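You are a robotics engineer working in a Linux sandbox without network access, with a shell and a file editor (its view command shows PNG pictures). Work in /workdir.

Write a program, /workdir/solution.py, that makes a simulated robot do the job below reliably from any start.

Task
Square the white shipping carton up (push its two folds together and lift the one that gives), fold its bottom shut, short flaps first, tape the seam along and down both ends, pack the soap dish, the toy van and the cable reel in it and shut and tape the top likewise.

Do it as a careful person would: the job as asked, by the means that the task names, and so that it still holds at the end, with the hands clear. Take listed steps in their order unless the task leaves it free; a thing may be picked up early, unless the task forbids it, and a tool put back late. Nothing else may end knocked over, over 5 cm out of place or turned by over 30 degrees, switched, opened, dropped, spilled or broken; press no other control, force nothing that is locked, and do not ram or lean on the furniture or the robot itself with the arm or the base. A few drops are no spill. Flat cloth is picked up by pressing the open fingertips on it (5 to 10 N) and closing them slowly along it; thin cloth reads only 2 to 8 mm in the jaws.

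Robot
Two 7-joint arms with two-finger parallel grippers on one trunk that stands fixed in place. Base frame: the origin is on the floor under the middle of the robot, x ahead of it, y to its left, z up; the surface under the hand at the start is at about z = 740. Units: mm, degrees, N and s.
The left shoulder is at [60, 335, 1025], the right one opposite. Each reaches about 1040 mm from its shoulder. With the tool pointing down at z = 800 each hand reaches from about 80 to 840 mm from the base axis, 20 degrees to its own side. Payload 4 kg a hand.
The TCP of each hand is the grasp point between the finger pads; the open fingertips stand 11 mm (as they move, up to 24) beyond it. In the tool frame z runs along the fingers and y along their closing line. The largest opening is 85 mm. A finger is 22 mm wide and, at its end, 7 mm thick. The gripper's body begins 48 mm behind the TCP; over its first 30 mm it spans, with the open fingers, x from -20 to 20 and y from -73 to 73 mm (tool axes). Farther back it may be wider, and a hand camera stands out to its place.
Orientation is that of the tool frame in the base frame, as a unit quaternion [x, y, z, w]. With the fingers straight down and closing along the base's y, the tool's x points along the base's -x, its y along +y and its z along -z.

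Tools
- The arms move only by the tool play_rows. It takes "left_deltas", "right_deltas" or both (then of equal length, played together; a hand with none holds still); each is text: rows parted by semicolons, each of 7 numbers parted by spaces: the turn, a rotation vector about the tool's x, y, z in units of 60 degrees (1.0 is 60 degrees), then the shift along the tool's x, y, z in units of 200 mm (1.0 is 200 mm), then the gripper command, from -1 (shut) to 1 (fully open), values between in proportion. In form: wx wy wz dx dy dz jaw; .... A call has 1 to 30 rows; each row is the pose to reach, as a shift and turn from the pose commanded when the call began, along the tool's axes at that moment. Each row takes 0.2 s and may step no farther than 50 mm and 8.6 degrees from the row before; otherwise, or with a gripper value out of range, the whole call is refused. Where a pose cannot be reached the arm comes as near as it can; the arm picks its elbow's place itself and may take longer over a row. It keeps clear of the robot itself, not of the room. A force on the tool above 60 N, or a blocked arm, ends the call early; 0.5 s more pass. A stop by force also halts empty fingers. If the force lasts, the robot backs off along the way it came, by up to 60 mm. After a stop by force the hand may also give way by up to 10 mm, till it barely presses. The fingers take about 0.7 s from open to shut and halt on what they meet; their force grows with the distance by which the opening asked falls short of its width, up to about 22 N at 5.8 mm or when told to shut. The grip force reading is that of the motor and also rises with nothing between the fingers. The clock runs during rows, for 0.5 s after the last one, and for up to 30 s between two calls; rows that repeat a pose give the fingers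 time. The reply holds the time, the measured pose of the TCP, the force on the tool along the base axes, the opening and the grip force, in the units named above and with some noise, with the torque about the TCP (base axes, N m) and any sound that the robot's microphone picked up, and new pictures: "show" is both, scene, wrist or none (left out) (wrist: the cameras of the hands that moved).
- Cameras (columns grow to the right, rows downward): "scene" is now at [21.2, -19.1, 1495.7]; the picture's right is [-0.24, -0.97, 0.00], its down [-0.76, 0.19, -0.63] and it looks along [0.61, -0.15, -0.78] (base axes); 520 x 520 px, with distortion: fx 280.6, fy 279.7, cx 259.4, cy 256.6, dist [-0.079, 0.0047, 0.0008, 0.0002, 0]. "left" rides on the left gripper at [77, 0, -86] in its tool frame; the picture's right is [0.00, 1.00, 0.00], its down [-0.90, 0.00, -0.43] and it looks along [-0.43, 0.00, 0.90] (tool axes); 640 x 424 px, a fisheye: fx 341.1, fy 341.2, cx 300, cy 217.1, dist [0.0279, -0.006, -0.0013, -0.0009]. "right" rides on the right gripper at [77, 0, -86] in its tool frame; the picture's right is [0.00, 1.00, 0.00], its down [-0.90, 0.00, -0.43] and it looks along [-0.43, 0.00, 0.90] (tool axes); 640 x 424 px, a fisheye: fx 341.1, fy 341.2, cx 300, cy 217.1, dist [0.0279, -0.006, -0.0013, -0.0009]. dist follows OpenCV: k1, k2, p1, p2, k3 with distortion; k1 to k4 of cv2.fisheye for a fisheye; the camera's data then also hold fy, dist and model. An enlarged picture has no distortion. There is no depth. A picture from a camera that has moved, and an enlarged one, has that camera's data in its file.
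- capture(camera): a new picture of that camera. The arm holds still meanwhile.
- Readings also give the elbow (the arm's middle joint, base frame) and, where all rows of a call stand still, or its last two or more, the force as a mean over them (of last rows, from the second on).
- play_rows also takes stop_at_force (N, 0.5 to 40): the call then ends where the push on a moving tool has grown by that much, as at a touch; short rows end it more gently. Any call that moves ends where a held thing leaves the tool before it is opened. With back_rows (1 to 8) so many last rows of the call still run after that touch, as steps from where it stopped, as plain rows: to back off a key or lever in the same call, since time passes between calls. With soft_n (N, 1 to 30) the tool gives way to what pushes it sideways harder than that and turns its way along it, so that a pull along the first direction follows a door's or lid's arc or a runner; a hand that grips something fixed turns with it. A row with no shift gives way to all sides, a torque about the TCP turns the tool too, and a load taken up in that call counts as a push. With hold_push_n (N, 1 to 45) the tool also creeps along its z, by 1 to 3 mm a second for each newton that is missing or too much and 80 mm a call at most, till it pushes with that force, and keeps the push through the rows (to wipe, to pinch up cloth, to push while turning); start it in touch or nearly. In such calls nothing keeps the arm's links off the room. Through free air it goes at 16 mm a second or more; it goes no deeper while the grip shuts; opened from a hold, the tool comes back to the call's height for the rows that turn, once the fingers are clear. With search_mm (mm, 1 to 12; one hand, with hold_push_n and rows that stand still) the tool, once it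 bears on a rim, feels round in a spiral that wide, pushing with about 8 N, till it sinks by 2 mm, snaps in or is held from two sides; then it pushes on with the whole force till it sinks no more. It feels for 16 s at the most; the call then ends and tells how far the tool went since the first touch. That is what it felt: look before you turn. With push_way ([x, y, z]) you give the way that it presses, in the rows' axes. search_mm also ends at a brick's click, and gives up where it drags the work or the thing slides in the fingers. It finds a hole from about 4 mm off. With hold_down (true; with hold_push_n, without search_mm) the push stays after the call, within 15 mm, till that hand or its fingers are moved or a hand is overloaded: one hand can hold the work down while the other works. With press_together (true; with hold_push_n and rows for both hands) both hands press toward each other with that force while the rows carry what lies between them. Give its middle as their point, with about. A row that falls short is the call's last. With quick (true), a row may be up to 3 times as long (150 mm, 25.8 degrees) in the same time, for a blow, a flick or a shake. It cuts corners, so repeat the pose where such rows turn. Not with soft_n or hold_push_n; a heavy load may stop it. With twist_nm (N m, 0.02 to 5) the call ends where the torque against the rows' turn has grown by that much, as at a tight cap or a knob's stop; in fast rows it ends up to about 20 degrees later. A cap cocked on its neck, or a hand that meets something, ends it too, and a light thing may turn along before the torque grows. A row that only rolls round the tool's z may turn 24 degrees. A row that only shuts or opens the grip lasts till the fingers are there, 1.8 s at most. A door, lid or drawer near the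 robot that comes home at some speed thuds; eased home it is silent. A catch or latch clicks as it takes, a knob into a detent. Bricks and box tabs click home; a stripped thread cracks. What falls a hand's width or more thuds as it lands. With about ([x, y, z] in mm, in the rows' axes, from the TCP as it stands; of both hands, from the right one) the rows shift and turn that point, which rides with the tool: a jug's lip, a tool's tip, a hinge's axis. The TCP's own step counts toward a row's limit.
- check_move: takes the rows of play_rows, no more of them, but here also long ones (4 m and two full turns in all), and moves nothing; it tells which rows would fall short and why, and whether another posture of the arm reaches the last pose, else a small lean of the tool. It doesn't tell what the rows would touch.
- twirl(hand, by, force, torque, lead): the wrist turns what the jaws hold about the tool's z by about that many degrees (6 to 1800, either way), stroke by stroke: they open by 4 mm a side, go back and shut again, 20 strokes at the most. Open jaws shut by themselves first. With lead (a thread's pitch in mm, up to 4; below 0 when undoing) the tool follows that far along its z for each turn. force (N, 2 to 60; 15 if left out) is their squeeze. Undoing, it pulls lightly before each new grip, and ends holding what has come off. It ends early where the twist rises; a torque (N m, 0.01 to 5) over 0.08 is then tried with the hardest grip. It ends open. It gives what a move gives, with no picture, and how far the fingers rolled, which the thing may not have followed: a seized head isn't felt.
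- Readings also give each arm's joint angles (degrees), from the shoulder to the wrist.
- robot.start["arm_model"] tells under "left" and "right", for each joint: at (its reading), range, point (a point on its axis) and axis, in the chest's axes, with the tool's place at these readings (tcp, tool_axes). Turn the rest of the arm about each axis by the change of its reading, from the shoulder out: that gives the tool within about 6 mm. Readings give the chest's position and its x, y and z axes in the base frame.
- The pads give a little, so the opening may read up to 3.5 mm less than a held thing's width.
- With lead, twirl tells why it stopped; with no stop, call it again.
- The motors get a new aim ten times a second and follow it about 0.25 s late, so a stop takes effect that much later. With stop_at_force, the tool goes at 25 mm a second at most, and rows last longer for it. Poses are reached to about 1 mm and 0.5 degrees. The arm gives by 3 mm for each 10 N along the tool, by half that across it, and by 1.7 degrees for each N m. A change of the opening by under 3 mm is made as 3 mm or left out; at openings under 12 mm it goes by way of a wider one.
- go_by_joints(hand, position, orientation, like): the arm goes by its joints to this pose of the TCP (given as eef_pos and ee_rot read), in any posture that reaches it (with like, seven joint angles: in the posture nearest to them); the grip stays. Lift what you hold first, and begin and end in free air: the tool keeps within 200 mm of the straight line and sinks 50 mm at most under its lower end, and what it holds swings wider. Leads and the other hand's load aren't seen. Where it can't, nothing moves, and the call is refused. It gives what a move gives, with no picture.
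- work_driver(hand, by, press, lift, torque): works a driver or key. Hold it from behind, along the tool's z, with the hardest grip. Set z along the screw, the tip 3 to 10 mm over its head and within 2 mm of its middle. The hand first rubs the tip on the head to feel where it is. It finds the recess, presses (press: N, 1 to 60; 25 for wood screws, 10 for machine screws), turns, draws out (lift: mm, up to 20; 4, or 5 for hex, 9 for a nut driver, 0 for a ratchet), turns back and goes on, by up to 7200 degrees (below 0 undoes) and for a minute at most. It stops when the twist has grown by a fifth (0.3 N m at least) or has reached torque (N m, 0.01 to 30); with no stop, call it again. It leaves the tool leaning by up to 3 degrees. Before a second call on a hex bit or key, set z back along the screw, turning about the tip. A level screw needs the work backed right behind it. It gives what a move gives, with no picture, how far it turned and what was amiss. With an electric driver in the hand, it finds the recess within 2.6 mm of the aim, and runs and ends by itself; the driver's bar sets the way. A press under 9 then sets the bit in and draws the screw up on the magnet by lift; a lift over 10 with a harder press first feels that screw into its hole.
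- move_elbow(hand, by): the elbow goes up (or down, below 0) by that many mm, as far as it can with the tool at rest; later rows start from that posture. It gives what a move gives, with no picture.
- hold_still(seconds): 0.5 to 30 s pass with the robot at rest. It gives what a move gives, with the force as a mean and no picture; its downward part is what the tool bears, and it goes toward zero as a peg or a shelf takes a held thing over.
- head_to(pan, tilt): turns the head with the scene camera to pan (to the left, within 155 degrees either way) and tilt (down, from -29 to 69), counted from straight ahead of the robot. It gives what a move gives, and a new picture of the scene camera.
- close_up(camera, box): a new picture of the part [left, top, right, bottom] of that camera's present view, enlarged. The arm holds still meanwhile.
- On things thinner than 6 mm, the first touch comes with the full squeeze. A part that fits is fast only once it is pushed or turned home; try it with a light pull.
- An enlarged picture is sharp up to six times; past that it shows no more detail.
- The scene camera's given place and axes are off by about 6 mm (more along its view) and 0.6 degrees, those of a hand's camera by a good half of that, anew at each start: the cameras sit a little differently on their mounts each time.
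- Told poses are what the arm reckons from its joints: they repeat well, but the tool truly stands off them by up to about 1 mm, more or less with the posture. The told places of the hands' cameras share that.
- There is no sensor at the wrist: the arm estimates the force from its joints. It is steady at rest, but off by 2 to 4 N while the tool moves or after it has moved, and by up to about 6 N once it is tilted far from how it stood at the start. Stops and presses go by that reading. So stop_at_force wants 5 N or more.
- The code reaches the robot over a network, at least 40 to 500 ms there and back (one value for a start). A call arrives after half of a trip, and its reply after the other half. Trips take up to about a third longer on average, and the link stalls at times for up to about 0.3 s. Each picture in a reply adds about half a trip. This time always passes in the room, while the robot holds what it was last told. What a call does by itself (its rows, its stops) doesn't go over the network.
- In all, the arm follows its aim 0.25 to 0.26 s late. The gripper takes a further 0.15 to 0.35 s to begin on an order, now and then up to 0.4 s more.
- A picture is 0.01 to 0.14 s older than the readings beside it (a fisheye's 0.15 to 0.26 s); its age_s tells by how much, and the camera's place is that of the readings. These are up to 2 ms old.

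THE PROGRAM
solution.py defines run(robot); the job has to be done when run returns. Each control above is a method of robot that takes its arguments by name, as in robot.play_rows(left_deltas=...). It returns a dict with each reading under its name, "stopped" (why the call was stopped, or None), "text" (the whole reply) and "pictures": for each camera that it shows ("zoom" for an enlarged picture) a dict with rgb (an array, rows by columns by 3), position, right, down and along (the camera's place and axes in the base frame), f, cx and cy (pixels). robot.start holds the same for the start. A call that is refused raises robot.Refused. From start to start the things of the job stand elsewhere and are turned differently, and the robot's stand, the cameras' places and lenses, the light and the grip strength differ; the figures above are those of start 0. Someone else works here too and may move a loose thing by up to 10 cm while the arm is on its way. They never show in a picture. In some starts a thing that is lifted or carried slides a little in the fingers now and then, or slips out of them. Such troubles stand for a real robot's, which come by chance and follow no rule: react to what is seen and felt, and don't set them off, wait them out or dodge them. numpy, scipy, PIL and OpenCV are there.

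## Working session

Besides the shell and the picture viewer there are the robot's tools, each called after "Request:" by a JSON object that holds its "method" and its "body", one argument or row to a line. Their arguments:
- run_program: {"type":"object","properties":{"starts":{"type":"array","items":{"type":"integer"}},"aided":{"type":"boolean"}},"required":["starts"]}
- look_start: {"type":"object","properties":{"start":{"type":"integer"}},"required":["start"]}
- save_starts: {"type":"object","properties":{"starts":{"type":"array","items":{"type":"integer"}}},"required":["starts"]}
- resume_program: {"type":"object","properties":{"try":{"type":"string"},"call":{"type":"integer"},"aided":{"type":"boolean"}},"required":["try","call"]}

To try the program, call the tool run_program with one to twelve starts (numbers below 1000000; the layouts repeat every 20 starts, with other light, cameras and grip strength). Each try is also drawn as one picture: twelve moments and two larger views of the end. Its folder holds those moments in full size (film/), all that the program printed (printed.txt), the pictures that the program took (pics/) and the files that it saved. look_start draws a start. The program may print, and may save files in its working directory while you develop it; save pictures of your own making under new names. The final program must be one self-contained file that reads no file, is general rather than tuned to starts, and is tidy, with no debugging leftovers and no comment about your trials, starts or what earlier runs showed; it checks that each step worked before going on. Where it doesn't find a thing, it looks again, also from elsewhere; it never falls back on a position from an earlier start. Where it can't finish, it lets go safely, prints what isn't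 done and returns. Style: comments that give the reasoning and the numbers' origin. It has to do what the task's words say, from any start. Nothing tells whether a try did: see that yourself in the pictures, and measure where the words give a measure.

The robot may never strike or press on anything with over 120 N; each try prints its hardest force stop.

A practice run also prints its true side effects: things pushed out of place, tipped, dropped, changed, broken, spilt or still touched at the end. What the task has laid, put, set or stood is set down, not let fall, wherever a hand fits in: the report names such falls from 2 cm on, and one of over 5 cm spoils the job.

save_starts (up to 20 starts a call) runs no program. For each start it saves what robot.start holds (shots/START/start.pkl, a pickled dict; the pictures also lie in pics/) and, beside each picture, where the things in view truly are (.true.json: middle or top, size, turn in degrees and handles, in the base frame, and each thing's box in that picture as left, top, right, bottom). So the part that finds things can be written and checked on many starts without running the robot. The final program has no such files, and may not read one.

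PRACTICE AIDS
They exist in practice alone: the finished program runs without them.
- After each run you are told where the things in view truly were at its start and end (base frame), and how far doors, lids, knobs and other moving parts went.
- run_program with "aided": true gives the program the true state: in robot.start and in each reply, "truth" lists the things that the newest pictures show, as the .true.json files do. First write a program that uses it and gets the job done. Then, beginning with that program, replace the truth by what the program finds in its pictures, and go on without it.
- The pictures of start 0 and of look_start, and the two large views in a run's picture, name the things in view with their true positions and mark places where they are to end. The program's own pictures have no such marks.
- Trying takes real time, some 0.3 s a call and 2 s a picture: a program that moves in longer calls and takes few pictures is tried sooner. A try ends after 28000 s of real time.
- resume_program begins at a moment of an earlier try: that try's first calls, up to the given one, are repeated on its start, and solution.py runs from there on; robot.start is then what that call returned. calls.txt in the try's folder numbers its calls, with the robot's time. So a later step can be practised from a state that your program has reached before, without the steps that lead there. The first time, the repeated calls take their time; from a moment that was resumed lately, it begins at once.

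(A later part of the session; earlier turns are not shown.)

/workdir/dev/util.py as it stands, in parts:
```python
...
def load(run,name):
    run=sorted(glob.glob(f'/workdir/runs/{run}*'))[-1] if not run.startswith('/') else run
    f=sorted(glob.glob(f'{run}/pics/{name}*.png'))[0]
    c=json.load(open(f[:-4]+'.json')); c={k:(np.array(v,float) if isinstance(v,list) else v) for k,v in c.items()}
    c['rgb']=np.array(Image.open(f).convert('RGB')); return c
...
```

```bash
cd /workdir; for s in 0 12; do echo S$s; sed -n '/== 7 /,/-- done 7/p' runs/040_start$s/log.txt | tail -32 | head -24| cut -c1-170; done; sed -n '/== 10 /,/FAIL/p' runs/040_start17/log.txt | cut -c1-250
```

```text
S0
119 t268 roll | L p[601 225 1057] e[-0.5 0.1 -0.4] F[-0.6 -2.3 -2.9] M[0.4 -0.2 -0.1] w22 q[120 -66 96 92 0 48 22]
120 t269 roll | L p[600 224 1058] e[0.1 0.5 -0.0] F[-0.4 -1.3 -2.2] M[0.5 -0.1 0.0] w22 q[120 -66 96 92 0 48 22]
121 t270 roll | L p[599 222 1058] e[0.5 0.7 0.1] F[0.7 -0.5 -2.7] M[0.6 -0.5 0.1] w22 q[120 -65 96 92 0 48 22]
122 t270 roll | L p[598 222 1058] e[0.8 1.8 -0.3] F[2.9 -0.2 -2.7] M[0.8 -0.5 -0.1] w22 q[119 -65 96 93 0 48 22]
123 t271 roll | L p[597 220 1058] e[0.8 1.2 0.3] F[2.2 0.0 -3.3] M[0.8 -0.5 0.1] w22 q[119 -65 96 93 0 47 22]
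124 t272 roll | L p[596 219 1057] e[1.3 1.3 -0.5] F[2.1 -0.2 -2.7] M[0.9 -0.5 0.1] w22 q[119 -65 96 94 0 47 22]
   TEXT 125 heard: rip
125 t273 roll | L p[594 218 1058] e[1.3 1.9 0.4] F[3.4 0.9 -3.3] M[0.8 -0.6 -0.1] w23 q[119 -65 96 94 0 46 22]
126 t274 roll | L p[594 217 1040] e[2.1 2.5 -0.0] F[2.3 1.3 -2.4] M[0.8 -0.7 0.3] w23 q[119 -66 97 96 2 44 23]
127 t275 roll | L p[593 216 1040] e[2.4 2.9 0.3] F[2.7 2.3 -1.5] M[0.8 -0.7 0.2] w23 q[119 -66 96 96 2 44 23]
128 t276 roll | L p[591 215 1040] e[2.3 3.1 0.1] F[2.9 2.2 -2.5] M[0.9 -0.7 0.2] w23 q[119 -66 96 96 2 44 23]
129 t277 roll | L p[590 214 1040] e[2.1 3.1 0.6] F[3.3 1.9 -2.7] M[0.8 -0.8 0.2] w23 q[119 -66 96 97 1 43 23]
130 t278 roll | L p[588 213 1040] e[2.4 3.5 0.2] F[3.4 2.2 -1.9] M[1.0 -0.7 0.2] w24 q[119 -66 96 97 1 43 23]
131 t279 roll | L p[587 211 1041] e[2.8 3.3 1.1] F[3.7 2.4 -0.8] M[1.1 -0.7 0.1] w24 q[119 -66 96 98 1 43 22]
   TEXT 132 heard: snap
132 t280 roll | L p[586 210 1040] e[2.7 3.9 0.4] F[3.8 2.9 -0.8] M[1.1 -0.8 0.2] w24 q[118 -66 96 98 1 42 22]
133 t280 roll | L p[586 210 1040] e[4.0 5.2 0.5] F[4.4 4.0 -0.5] M[1.1 -0.8 0.2] w25 q[118 -66 96 98 1 42 22]
134 t282 roll | L p[587 211 1022] e[2.1 2.8 0.7] F[3.5 1.5 -1.5] M[0.8 -0.6 0.2] w25 q[119 -68 97 98 2 41 24]
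135 t283 roll | L p[586 211 1022] e[2.5 4.1 0.7] F[4.7 2.6 -0.9] M[0.9 -0.7 0.2] w25 q[119 -68 97 99 2 41 24]
136 t285 lay_strip | L p[572 197 1034] e[2.2 2.7 1.1] F[3.6 1.5 -1.3] M[0.8 -0.5 0.1] w25 q[118 -62 96 104 4 36 24]
137 t286 lay_strip | L p[561 186 1046] e[4.3 4.8 2.5] F[6.7 4.4 1.2] M[0.8 -0.6 0.0] w25 q[117 -57 94 108 5 31 23]
138 t287 lay_strip | L p[551 176 1054] e[5.9 5.6 4.2] F[9.1 6.6 6.1] M[0.8 -0.7 -0.2] w25 q[116 -53 92 111 6 28 24]
139 t289 lay_strip | L p[540 164 1061] e[6.9 5.9 6.0] F[9.8 5.4 8.5] M[1.0 -0.7 0.0] w25 q[115 -48 91 114 7 24 23]
140 t290 lay_strip | L p[528 152 1067] e[7.3 5.1 7.9] F[8.8 6.6 10.2] M[0.8 -0.9 -0.1] w26 q[114 -43 89 118 7 20 22]
S12
   TEXT 124 heard: rip
124 t272 roll | L p[445 118 1124] e[0.2 0.8 2.8] F[-1.8 1.3 4.2] M[-0.3 -0.2 0.1] w22 q[96 -31 63 123 6 23 9]
   TEXT 125 heard: rip
125 t275 roll | L p[488 163 1115] e[0.2 0.8 3.1] F[-1.5 2.0 4.6] M[-0.6 0.1 -0.2] w22 q[105 -44 77 116 5 31 13]
   TEXT 126 heard: rip
126 t278 roll | L p[529 206 1096] e[-0.6 0.7 2.2] F[-3.3 1.7 4.3] M[-1.1 0.4 0.3] w22 q[110 -56 86 106 4 40 16]
127 t279 lay_strip | R p[356 34 992] e[-0.3 0.7 0.6] F[-0.7 0.2 1.3] M[-0.1 -0.1 0.2] w70 q[33 27 -28 85 13 71 -17]
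128 t282 hold_down | R p[355 35 934] e[-0.4 1.5 12.8] F[-2.8 -4.3 23.6] M[-0.1 0.0 0.2] w53 q[33 30 -27 91 15 62 -18]
   TEXT 129 heard: rip
129 t284 roll | L p[547 224 1092] e[-1.2 0.4 2.5] F[-2.9 2.0 4.5] M[-1.1 0.5 0.3] w22 q[111 -59 87 102 5 44 16]
   TEXT 130 heard: rip
130 t288 lay_strip | L p[589 267 1053] e[-0.3 0.5 -1.4] F[-1.0 2.6 -6.4] M[0.1 -0.5 0.1] w22 q[115 -68 93 92 5 52 19]
131 t289 roll | L p[584 262 1057] e[-0.4 1.1 -1.8] F[-0.8 4.0 -7.2] M[-0.1 -0.5 0.2] w22 q[114 -68 92 93 5 51 18]
132 t290 roll | L p[583 261 1058] e[0.6 1.6 -1.1] F[-0.2 4.7 -7.0] M[0.0 -0.3 0.1] w22 q[114 -67 92 93 5 51 18]
133 t291 roll | L p[582 260 1058] e[0.9 1.7 -0.9] F[0.0 5.3 -6.8] M[0.1 -0.7 0.2] w22 q[114 -67 92 94 5 51 18]
134 t292 roll | L p[582 259 1058] e[1.5 2.2 -1.5] F[0.4 5.5 -6.5] M[0.2 -0.7 0.1] w22 q[114 -67 92 94 5 50 18]
   TEXT 135 heard: rip
135 t293 roll | L p[580 258 1058] e[1.6 3.0 -1.2] F[1.0 5.6 -7.4] M[0.3 -0.9 0.2] w22 q[114 -67 92 94 5 50 18]
   TEXT 136 heard: rip
136 t294 roll | L p[579 257 1040] e[2.0 3.2 -0.7] F[2.6 6.1 -5.0] M[0.6 -0.9 0.1] w22 q[114 -68 93 96 6 48 19]
   TEXT 137 heard: rip
137 t296 roll | L p[579 257 1022] e[1.6 3.3 -0.4] F[2.3 6.4 -4.4] M[0.7 -1.0 0.2] w22 q[114 -70 94 97 7 47 20]
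   TEXT 138 heard: snap
138 t298 lay_strip | L p[564 242 1033] e[1.1 2.1 -1.2] F[1.0 5.5 -7.2] M[0.4 -0.9 -0.2] w22 q[113 -64 92 102 9 42 20]
== 10 spread the top flaps
164 t352 travel | L p[520 134 1033] e[0.0 -0.7 -0.1] F[-1.5 -1.1 -1.1] M[0.2 -0.2 -0.0] w0 q[171 -57 96 57 47 112 114] | R p[384 135 1032] e[-0.0 -0.1 0.1] F[-1.3 3.5 0.7] M[-0.5 -0.1 -0.1] w0 q[38 40 -58 76 58 84 84]
  LOC 19 carton 2 guess [455 135 90] seen [452.5 132.3 89.4] 0.81 true [454.0 134.5 90.0] err [-1.5 -2.2 -0.6]
168 t357 spread_long_flaps | L p[582 134 886] e[0.7 -0.8 3.1] F[-1.1 -0.9 5.0] M[-0.0 -0.3 -0.1] w0 q[167 -66 100 75 62 88 110] | R p[318 136 886] e[-1.5 0.5 2.4] F[-0.4 2.8 5.4] M[-0.3 0.1 -0.1] w0 q[44 47 -52 94 67 71 60]
170 t363 spread_long_flaps | L p[543 135 984] e[-0.1 0.2 -0.1] F[-1.4 -0.8 -1.3] M[0.1 -0.1 -0.0] w0 q[170 -61 97 60 51 107 114] | R p[362 134 983] e[-0.4 -0.5 0.9] F[-1.8 0.9 -1.0] M[-0.2 -0.1 0.0] w0 q[38 41 -57 83 60 79 76]
-- done 10 call 171 t363 btf=-38 fbf=90 ftf=-38 lbf=90 lw=88 rbf=90 err[-27 2 0]
== 11 make room
172 t368 travel | L p[400 430 1100] e[0.0 0.0 0.0] F[-1.5 -0.2 -0.4] M[0.0 -0.2 0.0] w0 q[107 -8 118 92 7 84 10]
-- done 11 call 173 t368 bbf=90 btf=-38 fbf=90 ftf=-38 lbf=90 lw=88 rbf=90 err[-27 2 0]
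== 12 pack the soap dish
174 t371 travel | R p[472 -66 912] e[-1.3 -0.8 -0.7] F[-2.0 0.9 0.3] M[-0.1 -0.3 0.0] w72 q[-3 50 -68 88 47 75 116]
  LOC 20 soap dish 1 guess [473 -65 7] seen [471.2 -67.3 6.2] 1.00 true [473.0 -66.0 6.0] err [-1.8 -1.3 0.2]
177 t374 pick | R p[470 -68 818] e[-1.1 -0.8 -0.5] F[-2.6 2.0 0.0] M[-0.1 -0.2 0.1] w72 q[-1 56 -61 95 54 64 110]
178 t376 pick | R p[470 -68 773] e[-1.3 -0.6 -0.4] F[-2.4 1.6 0.9] M[-0.3 -0.2 0.1] w72 q[0 60 -58 96 59 59 107]
179 t378 grip | R p[470 -68 773] e[-1.4 -0.6 -0.3] F[-3.1 1.8 1.4] M[-0.3 -0.3 0.1] w54 q[0 60 -58 96 59 59 107]
181 t380 set_down | R p[471 -68 823] e[-0.5 -0.9 -0.3] F[-1.4 1.4 -0.6] M[-0.3 -0.1 -0.1] w54 q[-1 56 -61 94 54 64 111]
182 t383 travel | R p[470 107 962] e[-0.8 0.0 0.4] F[-1.8 2.6 -0.8] M[-0.3 -0.2 -0.1] w54 q[25 55 -62 56 46 90 108]
183 t385 set_down | R p[470 107 816] e[-0.5 -0.2 -0.5] F[-3.3 2.0 0.2] M[-0.3 -0.3 0.0] w54 q[23 64 -57 68 53 73 102]
   TEXT 184 stopped in row 4 (right hand): the force on the tool changed by as much as was asked; the commanded pose now lies on the row's line, as far along as the tool got
184 t388 set_down | R p[471 107 778] e[0.0 0.0 0.0] F[-2.0 1.5 1.1] M[-0.2 -0.1 0.1] w54 q[23 67 -55 69 54 69 101]
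185 t389 grip | R p[471 106 777] e[-0.4 -0.4 -0.8] F[0.2 1.1 0.1] M[-0.2 0.1 0.1] w64 q[23 67 -55 70 54 69 101]
187 t393 set_down | R p[470 107 960] e[-1.4 0.1 -0.8] F[-1.1 0.6 -0.9] M[-0.1 -0.1 -0.1] w64 q[25 55 -61 56 46 89 109]
-- done 12 call 188 t393 bbf=90 btf=-38 fbf=90 ftf=-38 lbf=90 lw=88 rbf=90 err[-14 3 1]
== 13 pack the toy van
189 t399 travel | R p[476 -150 918] e[-0.5 -0.0 -0.7] F[-0.7 0.5 -0.7] M[-0.2 0.0 0.1] w57 q[5 30 -27 96 16 58 -36]
  LOC 21 toy van 1 guess [476 -150 1] seen [484.1 -152.8 6.0] 1.00 true [482.0 -151.0 6.0] err [2.1 -1.8 0.0]
192 t402 pick | R p[484 -153 823] e[-0.3 0.1 -0.7] F[-2.5 1.5 -0.3] M[-0.4 -0.3 0.1] w57 q[7 39 -24 101 21 44 -35]
193 t405 pick | R p[484 -153 777] e[0.4 -0.4 -1.1] F[-1.9 1.1 0.6] M[-0.2 -0.2 0.1] w57 q[8 43 -22 103 25 38 -38]
194 t406 grip | R p[484 -153 777] e[0.1 -0.1 -1.1] F[-1.6 1.5 0.8] M[-0.3 -0.1 0.1] w32 q[8 43 -22 103 25 38 -38]
196 t408 set_down | R p[484 -153 828] e[0.0 -0.5 -0.4] F[-1.4 0.0 -0.2] M[-0.0 -0.2 0.1] w32 q[6 38 -24 101 21 45 -35]
197 t415 travel | R p[469 163 966] e[-1.7 0.2 -0.4] F[-1.7 1.3 0.0] M[-0.1 -0.1 -0.1] w32 q[35 59 -57 41 47 95 111]
198 t417 set_down | R p[470 163 820] e[-0.7 -0.2 -1.5] F[-2.3 1.4 0.1] M[-0.1 -0.3 0.1] w32 q[32 67 -55 55 51 78 105]
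   TEXT 199 stopped in row 4 (right hand): the force on the tool changed by as much as was asked; the commanded pose now lies on the row's line, as far along as the tool got
199 t421 set_down | R p[471 135 773] e[0.0 0.0 0.0] F[-1.7 1.4 -0.2] M[-0.1 -0.1 0.0] w32 q[28 68 -53 63 52 70 103]
200 t422 grip | R p[470 134 773] e[-1.0 -0.5 -0.1] F[-0.9 1.5 1.5] M[-0.2 0.0 0.0] w49 q[28 68 -53 64 52 70 103]
202 t426 set_down | R p[469 134 966] e[-1.6 -0.9 0.0] F[-2.4 1.8 0.1] M[-0.2 -0.3 0.0] w49 q[30 56 -58 49 45 92 110]
-- done 13 call 203 t426 bbf=90 btf=-38 fbf=90 ftf=-38 lbf=90 lw=88 rbf=90 err[-9 3 0]
== 14 pack the cable reel
205 t435 travel | R p[492 -225 915] e[0.3 -0.9 -1.0] F[-1.4 2.4 0.3] M[-0.3 -0.0 -0.0] w66 q[-6 27 -13 100 -11 54 -83]
  LOC 22 cable reel 1 guess [492 -224 -3] seen [490.6 -231.7 -0.9] 0.94 true [490.0 -226.0 6.0] err [0.6 -5.7 -6.9]
208 t437 pick | R p[491 -232 820] e[0.4 -0.3 -1.0] F[0.5 0.9 -0.2] M[-0.2 0.2 0.0] w66 q[-6 37 -13 106 -12 39 -78]
209 t440 pick | R p[491 -232 775] e[0.0 -0.3 -1.0] F[-0.8 2.1 0.4] M[-0.3 -0.1 0.1] w66 q[-6 42 -13 108 -12 32 -77]
210 t442 grip | R p[491 -232 775] e[0.1 -0.3 -0.9] F[-0.5 2.1 0.1] M[-0.3 -0.0 0.1] w48 q[-6 42 -12 108 -12 32 -77]
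212 t444 set_down | R p[491 -232 825] e[0.1 -0.3 -1.2] F[-1.6 2.4 -1.0] M[-0.3 -0.1 -0.1] w48 q[-7 36 -14 106 -11 40 -80]
213 t448 travel | R p[443 194 963] e[-2.0 -1.1 -1.1] F[-1.7 0.8 -1.4] M[0.0 0.0 -0.1] w48 q[40 48 -18 53 0 74 -116]
215 t450 travel | R p[445 196 964] e[-0.1 0.7 0.0] F[-2.1 0.8 -1.2] M[0.0 -0.1 0.0] w48 q[40 48 -18 52 0 74 -117]
216 t452 set_down | R p[446 196 819] e[0.6 1.2 0.1] F[-1.5 1.0 -0.9] M[-0.0 -0.1 0.0] w48 q[39 56 -18 64 1 55 -114]
   TEXT 217 stopped in row 4 (right hand): the force on the tool changed by as much as was asked; the commanded pose now lies on the row's line, as far along as the tool got
217 t455 set_down | R p[446 196 774] e[0.0 0.0 0.0] F[-1.4 -0.7 -0.1] M[0.0 -0.1 -0.0] w48 q[39 59 -17 66 1 50 -113]
218 t457 grip | R p[446 196 774] e[0.0 0.0 -0.1] F[-1.1 -0.2 -1.1] M[0.0 -0.1 0.0] w58 q[39 59 -17 66 1 50 -113]
220 t460 set_down | R p[445 195 964] e[-0.4 -0.1 -0.1] F[-2.7 0.8 -1.9] M[0.1 -0.2 -0.1] w58 q[40 48 -18 52 -0 74 -116]
-- done 14 call 221 t460 bbf=90 btf=-38 fbf=90 ftf=-38 lbf=90 lw=88 rbf=90 err[-4 1 -3]
== 15 fold the short flaps (top)
222 t464 travel | L p[455 285 1004] e[-0.2 -0.7 0.4] F[-0.4 1.0 -0.3] M[-0.1 -0.1 0.0] w0 q[137 -19 134 100 -2 66 -91] | R p[455 -16 1004] e[0.2 -0.3 0.4] F[-0.6 0.5 -0.1] M[-0.0 0.1 -0.0] w0 q[21 24 -14 87 -8 62 -120]
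  LOC 23 carton 2 guess [455 135 90] seen [460.1 130.3 92.0] 0.54 true [459.1 134.5 93.0] err [1.0 -4.2 -1.0]
226 t471 fold_short_flaps | L p[455 202 829] e[0.0 -2.2 1.9] F[0.1 -3.0 3.9] M[0.1 -0.0 0.0] w0 q[167 -38 139 111 35 44 -138] | R p[455 68 829] e[0.4 2.5 2.4] F[-0.7 3.4 3.4] M[-0.2 -0.1 -0.0] w0 q[43 46 -3 79 3 55 -137]
228 t484 fold_short_flaps | L p[455 204 934] e[0.4 0.5 0.1] F[-0.4 0.3 -1.1] M[-0.0 -0.1 0.1] w0 q[147 -30 121 106 20 55 -122] | R p[454 66 934] e[-0.5 -0.8 0.1] F[-1.0 1.3 -0.2] M[-0.1 0.0 0.1] w0 q[36 35 -9 81 -3 58 -131]
-- done 15 call 229 t484 bbf=90 btf=-38 fbf=90 ftf=-38 lbf=90 ltf=90 lw=88 rbf=90 rtf=88 err[-4 1 -3]
== 16 move it to the taping place (top)
230 t491 travel | L p[455 281 968] e[-0.2 -0.5 0.6] F[-0.5 -0.4 1.1] M[0.1 -0.1 -0.0] w0 q[125 -30 114 105 11 60 -103] | R p[454 -12 968] e[-0.5 -0.4 -0.3] F[-2.1 1.5 1.4] M[-0.1 -0.1 0.1] w0 q[-4 35 -54 92 18 54 40]
  LOC 24 carton 2 guess [455 135 90] seen [461.5 134.0 91.2] 0.41 true [459.1 134.5 93.0] err [2.3 -0.5 -1.8]
234 t496 travel | L p[400 430 1100] e[0.3 0.3 -0.3] F[-1.4 -0.2 -1.0] M[0.1 -0.4 -0.0] w0 q[101 -35 77 92 34 96 -23] | R p[401 -331 1101] e[0.6 -0.8 0.6] F[-1.7 1.0 0.9] M[-0.3 -0.1 0.0] w0 q[-30 6 -32 92 3 84 -3]
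  LOC 25 carton 1 guess [455 135 90] seen [463.5 135.4 94.4] 0.71 true [459.1 134.5 93.0] err [4.3 0.9 1.4]
238 t502 travel | L p[452 280 968] e[0.1 -1.2 -0.1] F[-1.1 0.4 -0.1] M[-0.1 -0.2 0.1] w0 q[125 -28 115 106 9 58 -106] | R p[475 -10 968] e[0.3 0.9 0.5] F[0.3 3.6 0.6] M[-0.5 0.3 0.1] w0 q[-4 39 -55 86 20 59 45]
  LOC 26 carton 2 guess [463 135 94] seen [461.9 134.8 91.8] 0.41 true [459.1 134.5 93.0] err [2.8 0.3 -1.2]
242 t508 travel | L p[400 430 1100] e[0.2 0.2 0.0] F[-1.8 -0.4 0.2] M[0.1 -0.3 -0.1] w0 q[101 -34 77 92 34 95 -23] | R p[400 -331 1100] e[0.2 -0.6 -0.1] F[-1.3 0.8 -1.6] M[-0.2 -0.0 -0.0] w0 q[-30 6 -32 92 3 84 -3]
  LOC 27 carton 1 guess [463 135 94] seen [463.5 135.5 94.4] 0.70 true [459.1 134.5 93.0] err [4.3 1.0 1.4]
246 t514 travel | L p[452 281 968] e[-0.4 -0.8 0.4] F[-1.0 -0.2 -1.5] M[0.1 -0.2 0.0] w0 q[125 -28 115 107 9 58 -105] | R p[475 -10 968] e[0.4 -0.0 -0.3] F[-0.5 1.8 0.5] M[-0.2 0.2 -0.0] w0 q[-4 38 -54 87 19 58 45]
  LOC 28 carton 2 guess [463 135 94] seen [461.6 135.3 91.9] 0.43 true [459.1 134.5 93.0] err [2.5 0.8 -1.1]
250 t519 travel | L p[400 430 1100] e[0.5 0.0 0.0] F[0.6 -1.6 -0.4] M[0.3 0.1 0.0] w0 q[101 -35 77 92 34 96 -23] | R p[400 -330 1100] e[0.1 -0.4 -0.1] F[-1.3 2.3 0.3] M[-0.4 0.0 -0.0] w0 q[-30 5 -33 92 3 84 -3]
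  LOC 29 carton 1 guess [463 135 94] seen [463.4 135.4 94.4] 0.71 true [459.1 134.5 93.0] err [4.2 0.9 1.4]
254 t526 travel | L p[452 281 968] e[-0.1 -0.3 -0.0] F[-1.2 -0.8 0.3] M[0.1 -0.2 0.1] w0 q[125 -28 115 107 8 57 -105] | R p[474 -10 968] e[-0.1 0.1 0.1] F[-1.2 1.8 0.1] M[-0.2 0.0 0.0] w0 q[-4 38 -55 87 19 58 45]
  LOC 30 carton 2 guess [463 135 94] seen [461.8 135.1 92.1] 0.44 true [459.1 134.5 93.0] err [2.6 0.6 -0.9]
258 t531 travel | L p[400 430 1099] e[0.2 0.0 -0.6] F[-0.4 -0.3 0.8] M[0.2 -0.1 -0.1] w0 q[101 -34 77 92 34 95 -23] | R p[400 -331 1100] e[-0.1 -0.8 0.3] F[-1.6 2.0 0.3] M[-0.3 -0.1 0.0] w0 q[-31 5 -34 92 3 84 -3]
  LOC 31 carton 1 guess [463 135 94] seen [463.4 135.4 94.4] 0.71 true [459.1 134.5 93.0] err [4.3 0.9 1.4]
262 t537 travel | L p[452 281 968] e[-0.4 -0.3 -0.0] F[-1.2 0.0 1.0] M[0.1 -0.3 0.1] w0 q[125 -28 115 107 8 57 -104] | R p[474 -11 968] e[-0.1 -0.1 0.2] F[0.0 1.8 0.1] M[-0.1 0.2 0.1] w0 q[-4 38 -54 87 19 58 45]
  LOC 32 carton 2 guess [463 135 94] seen [461.6 134.6 91.7] 0.43 true [459.1 134.5 93.0] err [2.4 0.1 -1.3]
266 t542 travel | L p[400 430 1100] e[0.2 0.5 0.2] F[0.1 0.5 0.5] M[0.0 -0.1 0.0] w0 q[100 -34 78 92 33 95 -21] | R p[400 -330 1100] e[0.5 0.2 -0.5] F[-1.6 3.0 0.0] M[-0.4 -0.0 0.0] w0 q[-30 6 -33 92 3 84 -3]
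  LOC 33 carton 1 guess [463 135 94] seen [463.4 135.4 94.4] 0.71 true [459.1 134.5 93.0] err [4.3 0.9 1.4]
FAIL 16 move it to the taping place (top) Trouble the carton does not stay in one place
```

View /workdir/runs/040_start17/film.png

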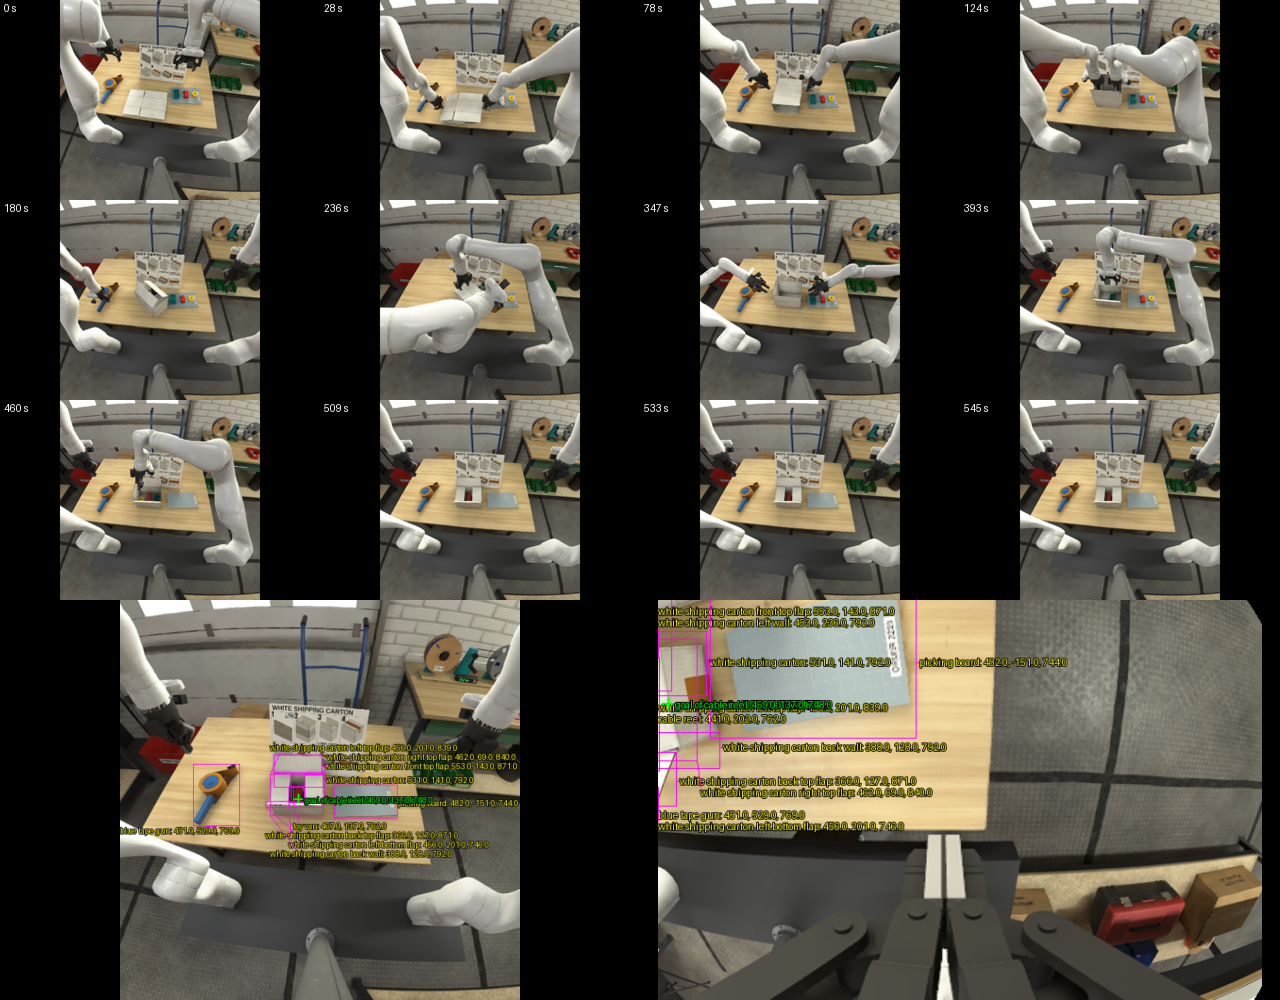

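```bash
cd /workdir; cat dev/mock.py | head -70; python3 - <<'E'
import json,glob
for s in range(20):
    f=glob.glob(f'shots/{s}/pics/*scene*.true.json')[0]; d=json.load(open(f)); th=d['things'] if isinstance(d,dict) else d
    if s==0: print([t['name'] for t in th])
    for t in th:
        if 'leaflet' in t['name'] or 'instr' in t['name'] or 'sheet' in t['name']: print(s,{k:v for k,v in t.items() if k not in('box','name')})
E
```

```text
"""kinematic mock: python errors, joint limits, clearances. usage: mock.py start..."""
import sys,re,pickle,collections; sys.path.insert(0,'/workdir/dev')
import lib0; from lay import truth
import numpy as np, glob
src=''.join(open(f).read() for f in sorted(glob.glob('/workdir/src/?_*.py')))
exec(src.replace('raise Trouble(f"{control}','raise  Trouble(f"{control}').replace('raise Trouble(','str('))
np.set_printoptions(precision=0,suppress=True,linewidth=200)
def seg(a,b,r,n=8): return [(*(a+(b-a)*t),r) for t in np.linspace(0,1,n)]
def hand(p,R,w):
    S=[(83,0,-101,15),(-36,0,-102,19),(55,28,-153,20),(55,-28,-153,20),(0,50,-78,18),(0,-50,-78,18),(0,w/2+16,-30,15),(0,-w/2-16,-30,15)]
    return [(*(p+R@vec(*s[:3])),s[3]) for s in S]+seg(p-R[:,2]*105,p-R[:,2]*310,39)
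def fingers(p,R,w): return [(*(p+R@vec(0,s*(w/2+5),z)),9) for s in(-1,1) for z in (fingertip(w)-9,-5)]
def gunpts(o,Rg):
    S=[(x,-17,0,14) for x in range(-145,0,20)]+[(38+28*cos_sin(a)[0],9.5+28*cos_sin(a)[1],0,27) for a in range(0,360,45)]+[(100,-25,0,24),(135,-45,0,18)]
    return [(*(o+Rg@vec(*s[:3])),s[3]) for s in S]
def dist(A,B):
    A=np.array(A);B=np.array(B); return (np.linalg.norm(A[:,None,:3]-B[None,:,:3],axis=2)-A[:,None,3]-B[None,:,3]).min()
def quad(A,o,e1,e2):
    A=np.array(A); d=A[:,:3]-o; a=np.clip(d@e1/(e1@e1),0,1); b=np.clip(d@e2/(e2@e2),0,1)
    return (np.linalg.norm(d-a[:,None]*e1-b[:,None]*e2,axis=1)-A[:,3]).min()
class Mock:
    class Refused(Exception): pass
    def __init__(s,n):
        s.start=pickle.load(open(f'/workdir/shots/{n}/start.pkl','rb')); s.T={**truth((n+20)%40),**truth(n)}
        s.arm={h:lib0.Arm(s.start,h) for h in HANDS}; s.q={h:s.arm[h].q0.copy() for h in HANDS}
        s.cmd={h:(np.array(s.start[h+'_eef_pos']),Rotation.from_quat(s.start[h+'_ee_rot']).as_matrix(),85) for h in HANDS}
        s.t=0; s.calls=0; s.worst={}; s.step=''; s.job=None; s.pts={h:s.arm[h].fk(s.q[h])[2] for h in HANDS}
    def reply(s,text=''):
        s.calls+=1; r=dict(stopped=None,text=text,time=s.t,pictures=s.start['pictures'])
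        for h in HANDS:
            p,R,w=s.cmd[h]; r.update({h+'_eef_pos':p,h+'_ee_rot':Rotation.from_matrix(R).as_quat(),h+'_grip_width':w or 22,h+'_force':[0,0,0],h+'_moment':[0,0,0],h+'_elbow':s.pts[h][3],h+'_joint angles':s.q[h]})
        return r
    def note(s,k,v,lim):
        if v<lim:
            f=sys._getframe(1); 
            while f.f_code.co_name not in('go',): f=f.f_back
            key=(s.step,k); 
            if v<s.worst.get(key,(999,))[0]: s.worst[key]=(round(v),f.f_back.f_code.co_name,f.f_back.f_lineno)
    def check(s):
        H={h:hand(*s.cmd[h]) for h in HANDS}; F={h:fingers(*s.cmd[h]) for h in HANDS}
        A={h:seg(s.pts[h][1],s.pts[h][3],48,10)+seg(s.pts[h][3],s.pts[h][5],44,8) for h in HANDS}; G=[]
        if 'left' in s.job.hands.laden and s.cmd['left'][0][2]>900:
            p,R,_=s.cmd['left']; Rg=R@hand_on_gun(38)[1].T; G=gunpts(p-Rg@SEATED_AT,Rg)
        s.note('armarm',dist(H['left']+A['left']+G,H['right']+A['right']),25)
        if G: s.note('gun-fingers',dist(G,F['right']),15); s.note('gun-ownarm',dist(G,A['left']),15)
        l=s.T.get('carton leaflet'); al=H['left']+H['right']+F['left']+F['right']+G+A['left']+A['right']
        if l:
            d=heading(l['yaw']); n=np.cross(Z,d); n*=-np.sign(n[0]); c=vec(*l['centre'][:2],740)
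            s.note('leaflet',min(quad(al,c-d*210+n*96*k,d*420,-n*96*k+Z*265) for k in(1,-1)),25)
        if 'left' not in s.job.hands.laden and 'tape' not in s.step:
            g=s.T.get('blue tape gun')
            if g: s.note('gun',dist(H['left']+F['left'],gunpts(vec(*g['centre']),turn_by(Z*g['yaw']))),12)
        s.note('table',min(a[2]-a[3] for a in H['left']+H['right'])-740,20)
        c=s.job.carton
        if isinstance(c.shape,Box) and 'turn' not in s.step and 'move' not in s.step:
            o,u,n=c.frame(); body=H['left']+H['right']; m=999
            for out,span,half,hinge,ang in((u,n*SIDE,END,SHORT_HINGE,c.shape.short),(n,u*END,SIDE,LONG_HINGE,c.shape.long)):
                for k in(1,-1):
                    m=min(m,quad(body,o+k*out*half-span+Z*hinge,2*span,-Z*100)); cc,ss=cos_sin(ang)
                    if not('flaps' in s.step and (('short' in s.step)==(out is u))): m=min(m,quad(body,o+k*out*half-span+Z*hinge,2*span,70*(Z*cc-k*out*ss)))
            s.note('carton',m-2,6)
    def play_rows(s,**a):
        rows={h:[[float(v) for v in r.split()] for r in a[h+'_deltas'].split(';')] for h in HANDS if h+'_deltas' in a}
        base=dict(s.cmd); n=len(next(iter(rows.values()))); assert n<=30
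        for i in range(n):
            for h in rows:
                r=np.array(rows[h][i]); p0,R0,_=base[h]; p=p0+R0@r[3:6]*200; R=R0@turn_by(r[:3]*60); pp,RR,_=s.cmd[h]
                assert np.linalg.norm(p-pp)<=50 and np.linalg.norm(turn_of(RR.T@R))<=8.6,(np.linalg.norm(p-pp),np.linalg.norm(turn_of(RR.T@R)))
                s.cmd[h]=(p,R,(r[6]+1)*42.5); q=s.q[h].copy(); q[2]+=np.clip(0.15*((-35 if h=='left' else -35)-q[2]),-4,4)*0
                s.q[h],e=s.arm[h].ik(p,R,q,it=25); s.pts[h]=s.arm[h].fk(s.q[h])[2]
['soap dish', 'white shipping carton inside', 'toy van', 'cable reel', 'white shipping carton left wall', 'white shipping carton left bottom flap', 'white shipping carton front bottom flap', 'white shipping carton left top flap', 'white shipping carton front top flap', 'white shipping carton back wall', 'white shipping carton back bottom flap', 'white shipping carton back top flap', 'blue tape gun', 'picking board']
1 {'centre': [765.0, 146.0, 873.0], 'size': [420.0, 193.0, 265.0], 'yaw': -83.0, 'tilt': 0, 'foot_top_z': [740.0, 1005.0]}
2 {'centre': [696.0, 157.0, 873.0], 'size': [420.0, 193.0, 265.0], 'yaw': -90.0, 'tilt': 0, 'foot_top_z': [740.0, 1005.0]}
4 {'centre': [692.0, 93.0, 873.0], 'size': [420.0, 193.0, 265.0], 'yaw': -92.0, 'tilt': 0, 'foot_top_z': [740.0, 1005.0]}
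7 {'centre': [729.0, 163.0, 873.0], 'size': [420.0, 193.0, 265.0], 'yaw': -89.0, 'tilt': 0, 'foot_top_z': [740.0, 1005.0]}
8 {'centre': [750.0, 50.0, 873.0], 'size': [420.0, 193.0, 265.0], 'yaw': -90.0, 'tilt': 0, 'foot_top_z': [740.0, 1005.0]}
10 {'centre': [786.0, 23.0, 873.0], 'size': [420.0, 193.0, 265.0], 'yaw': -89.0, 'tilt': 0, 'foot_top_z': [740.0, 1005.0]}
12 {'centre': [712.0, 254.0, 873.0], 'size': [420.0, 193.0, 265.0], 'yaw': -91.0, 'tilt': 0, 'foot_top_z': [740.0, 1005.0]}
14 {'centre': [721.0, 148.0, 873.0], 'size': [420.0, 193.0, 265.0], 'yaw': -90.0, 'tilt': 0, 'foot_top_z': [740.0, 1005.0]}
15 {'centre': [800.0, 12.0, 873.0], 'size': [420.0, 193.0, 265.0], 'yaw': -98.0, 'tilt': 0, 'foot_top_z': [740.0, 1005.0]}
16 {'centre': [684.0, 45.0, 873.0], 'size': [420.0, 193.0, 265.0], 'yaw': -89.0, 'tilt': 0, 'foot_top_z': [740.0, 1005.0]}
17 {'centre': [708.0, 77.0, 873.0], 'size': [420.0, 193.0, 265.0], 'yaw': -92.0, 'tilt': 0, 'foot_top_z': [740.0, 1005.0]}
18 {'centre': [738.0, 22.0, 873.0], 'size': [420.0, 193.0, 265.0], 'yaw': -87.0, 'tilt': 0, 'foot_top_z': [740.0, 1005.0]}
19 {'centre': [752.0, -8.0, 873.0], 'size': [420.0, 193.0, 265.0], 'yaw': -70.0, 'tilt': 0, 'foot_top_z': [740.0, 1005.0]}
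```

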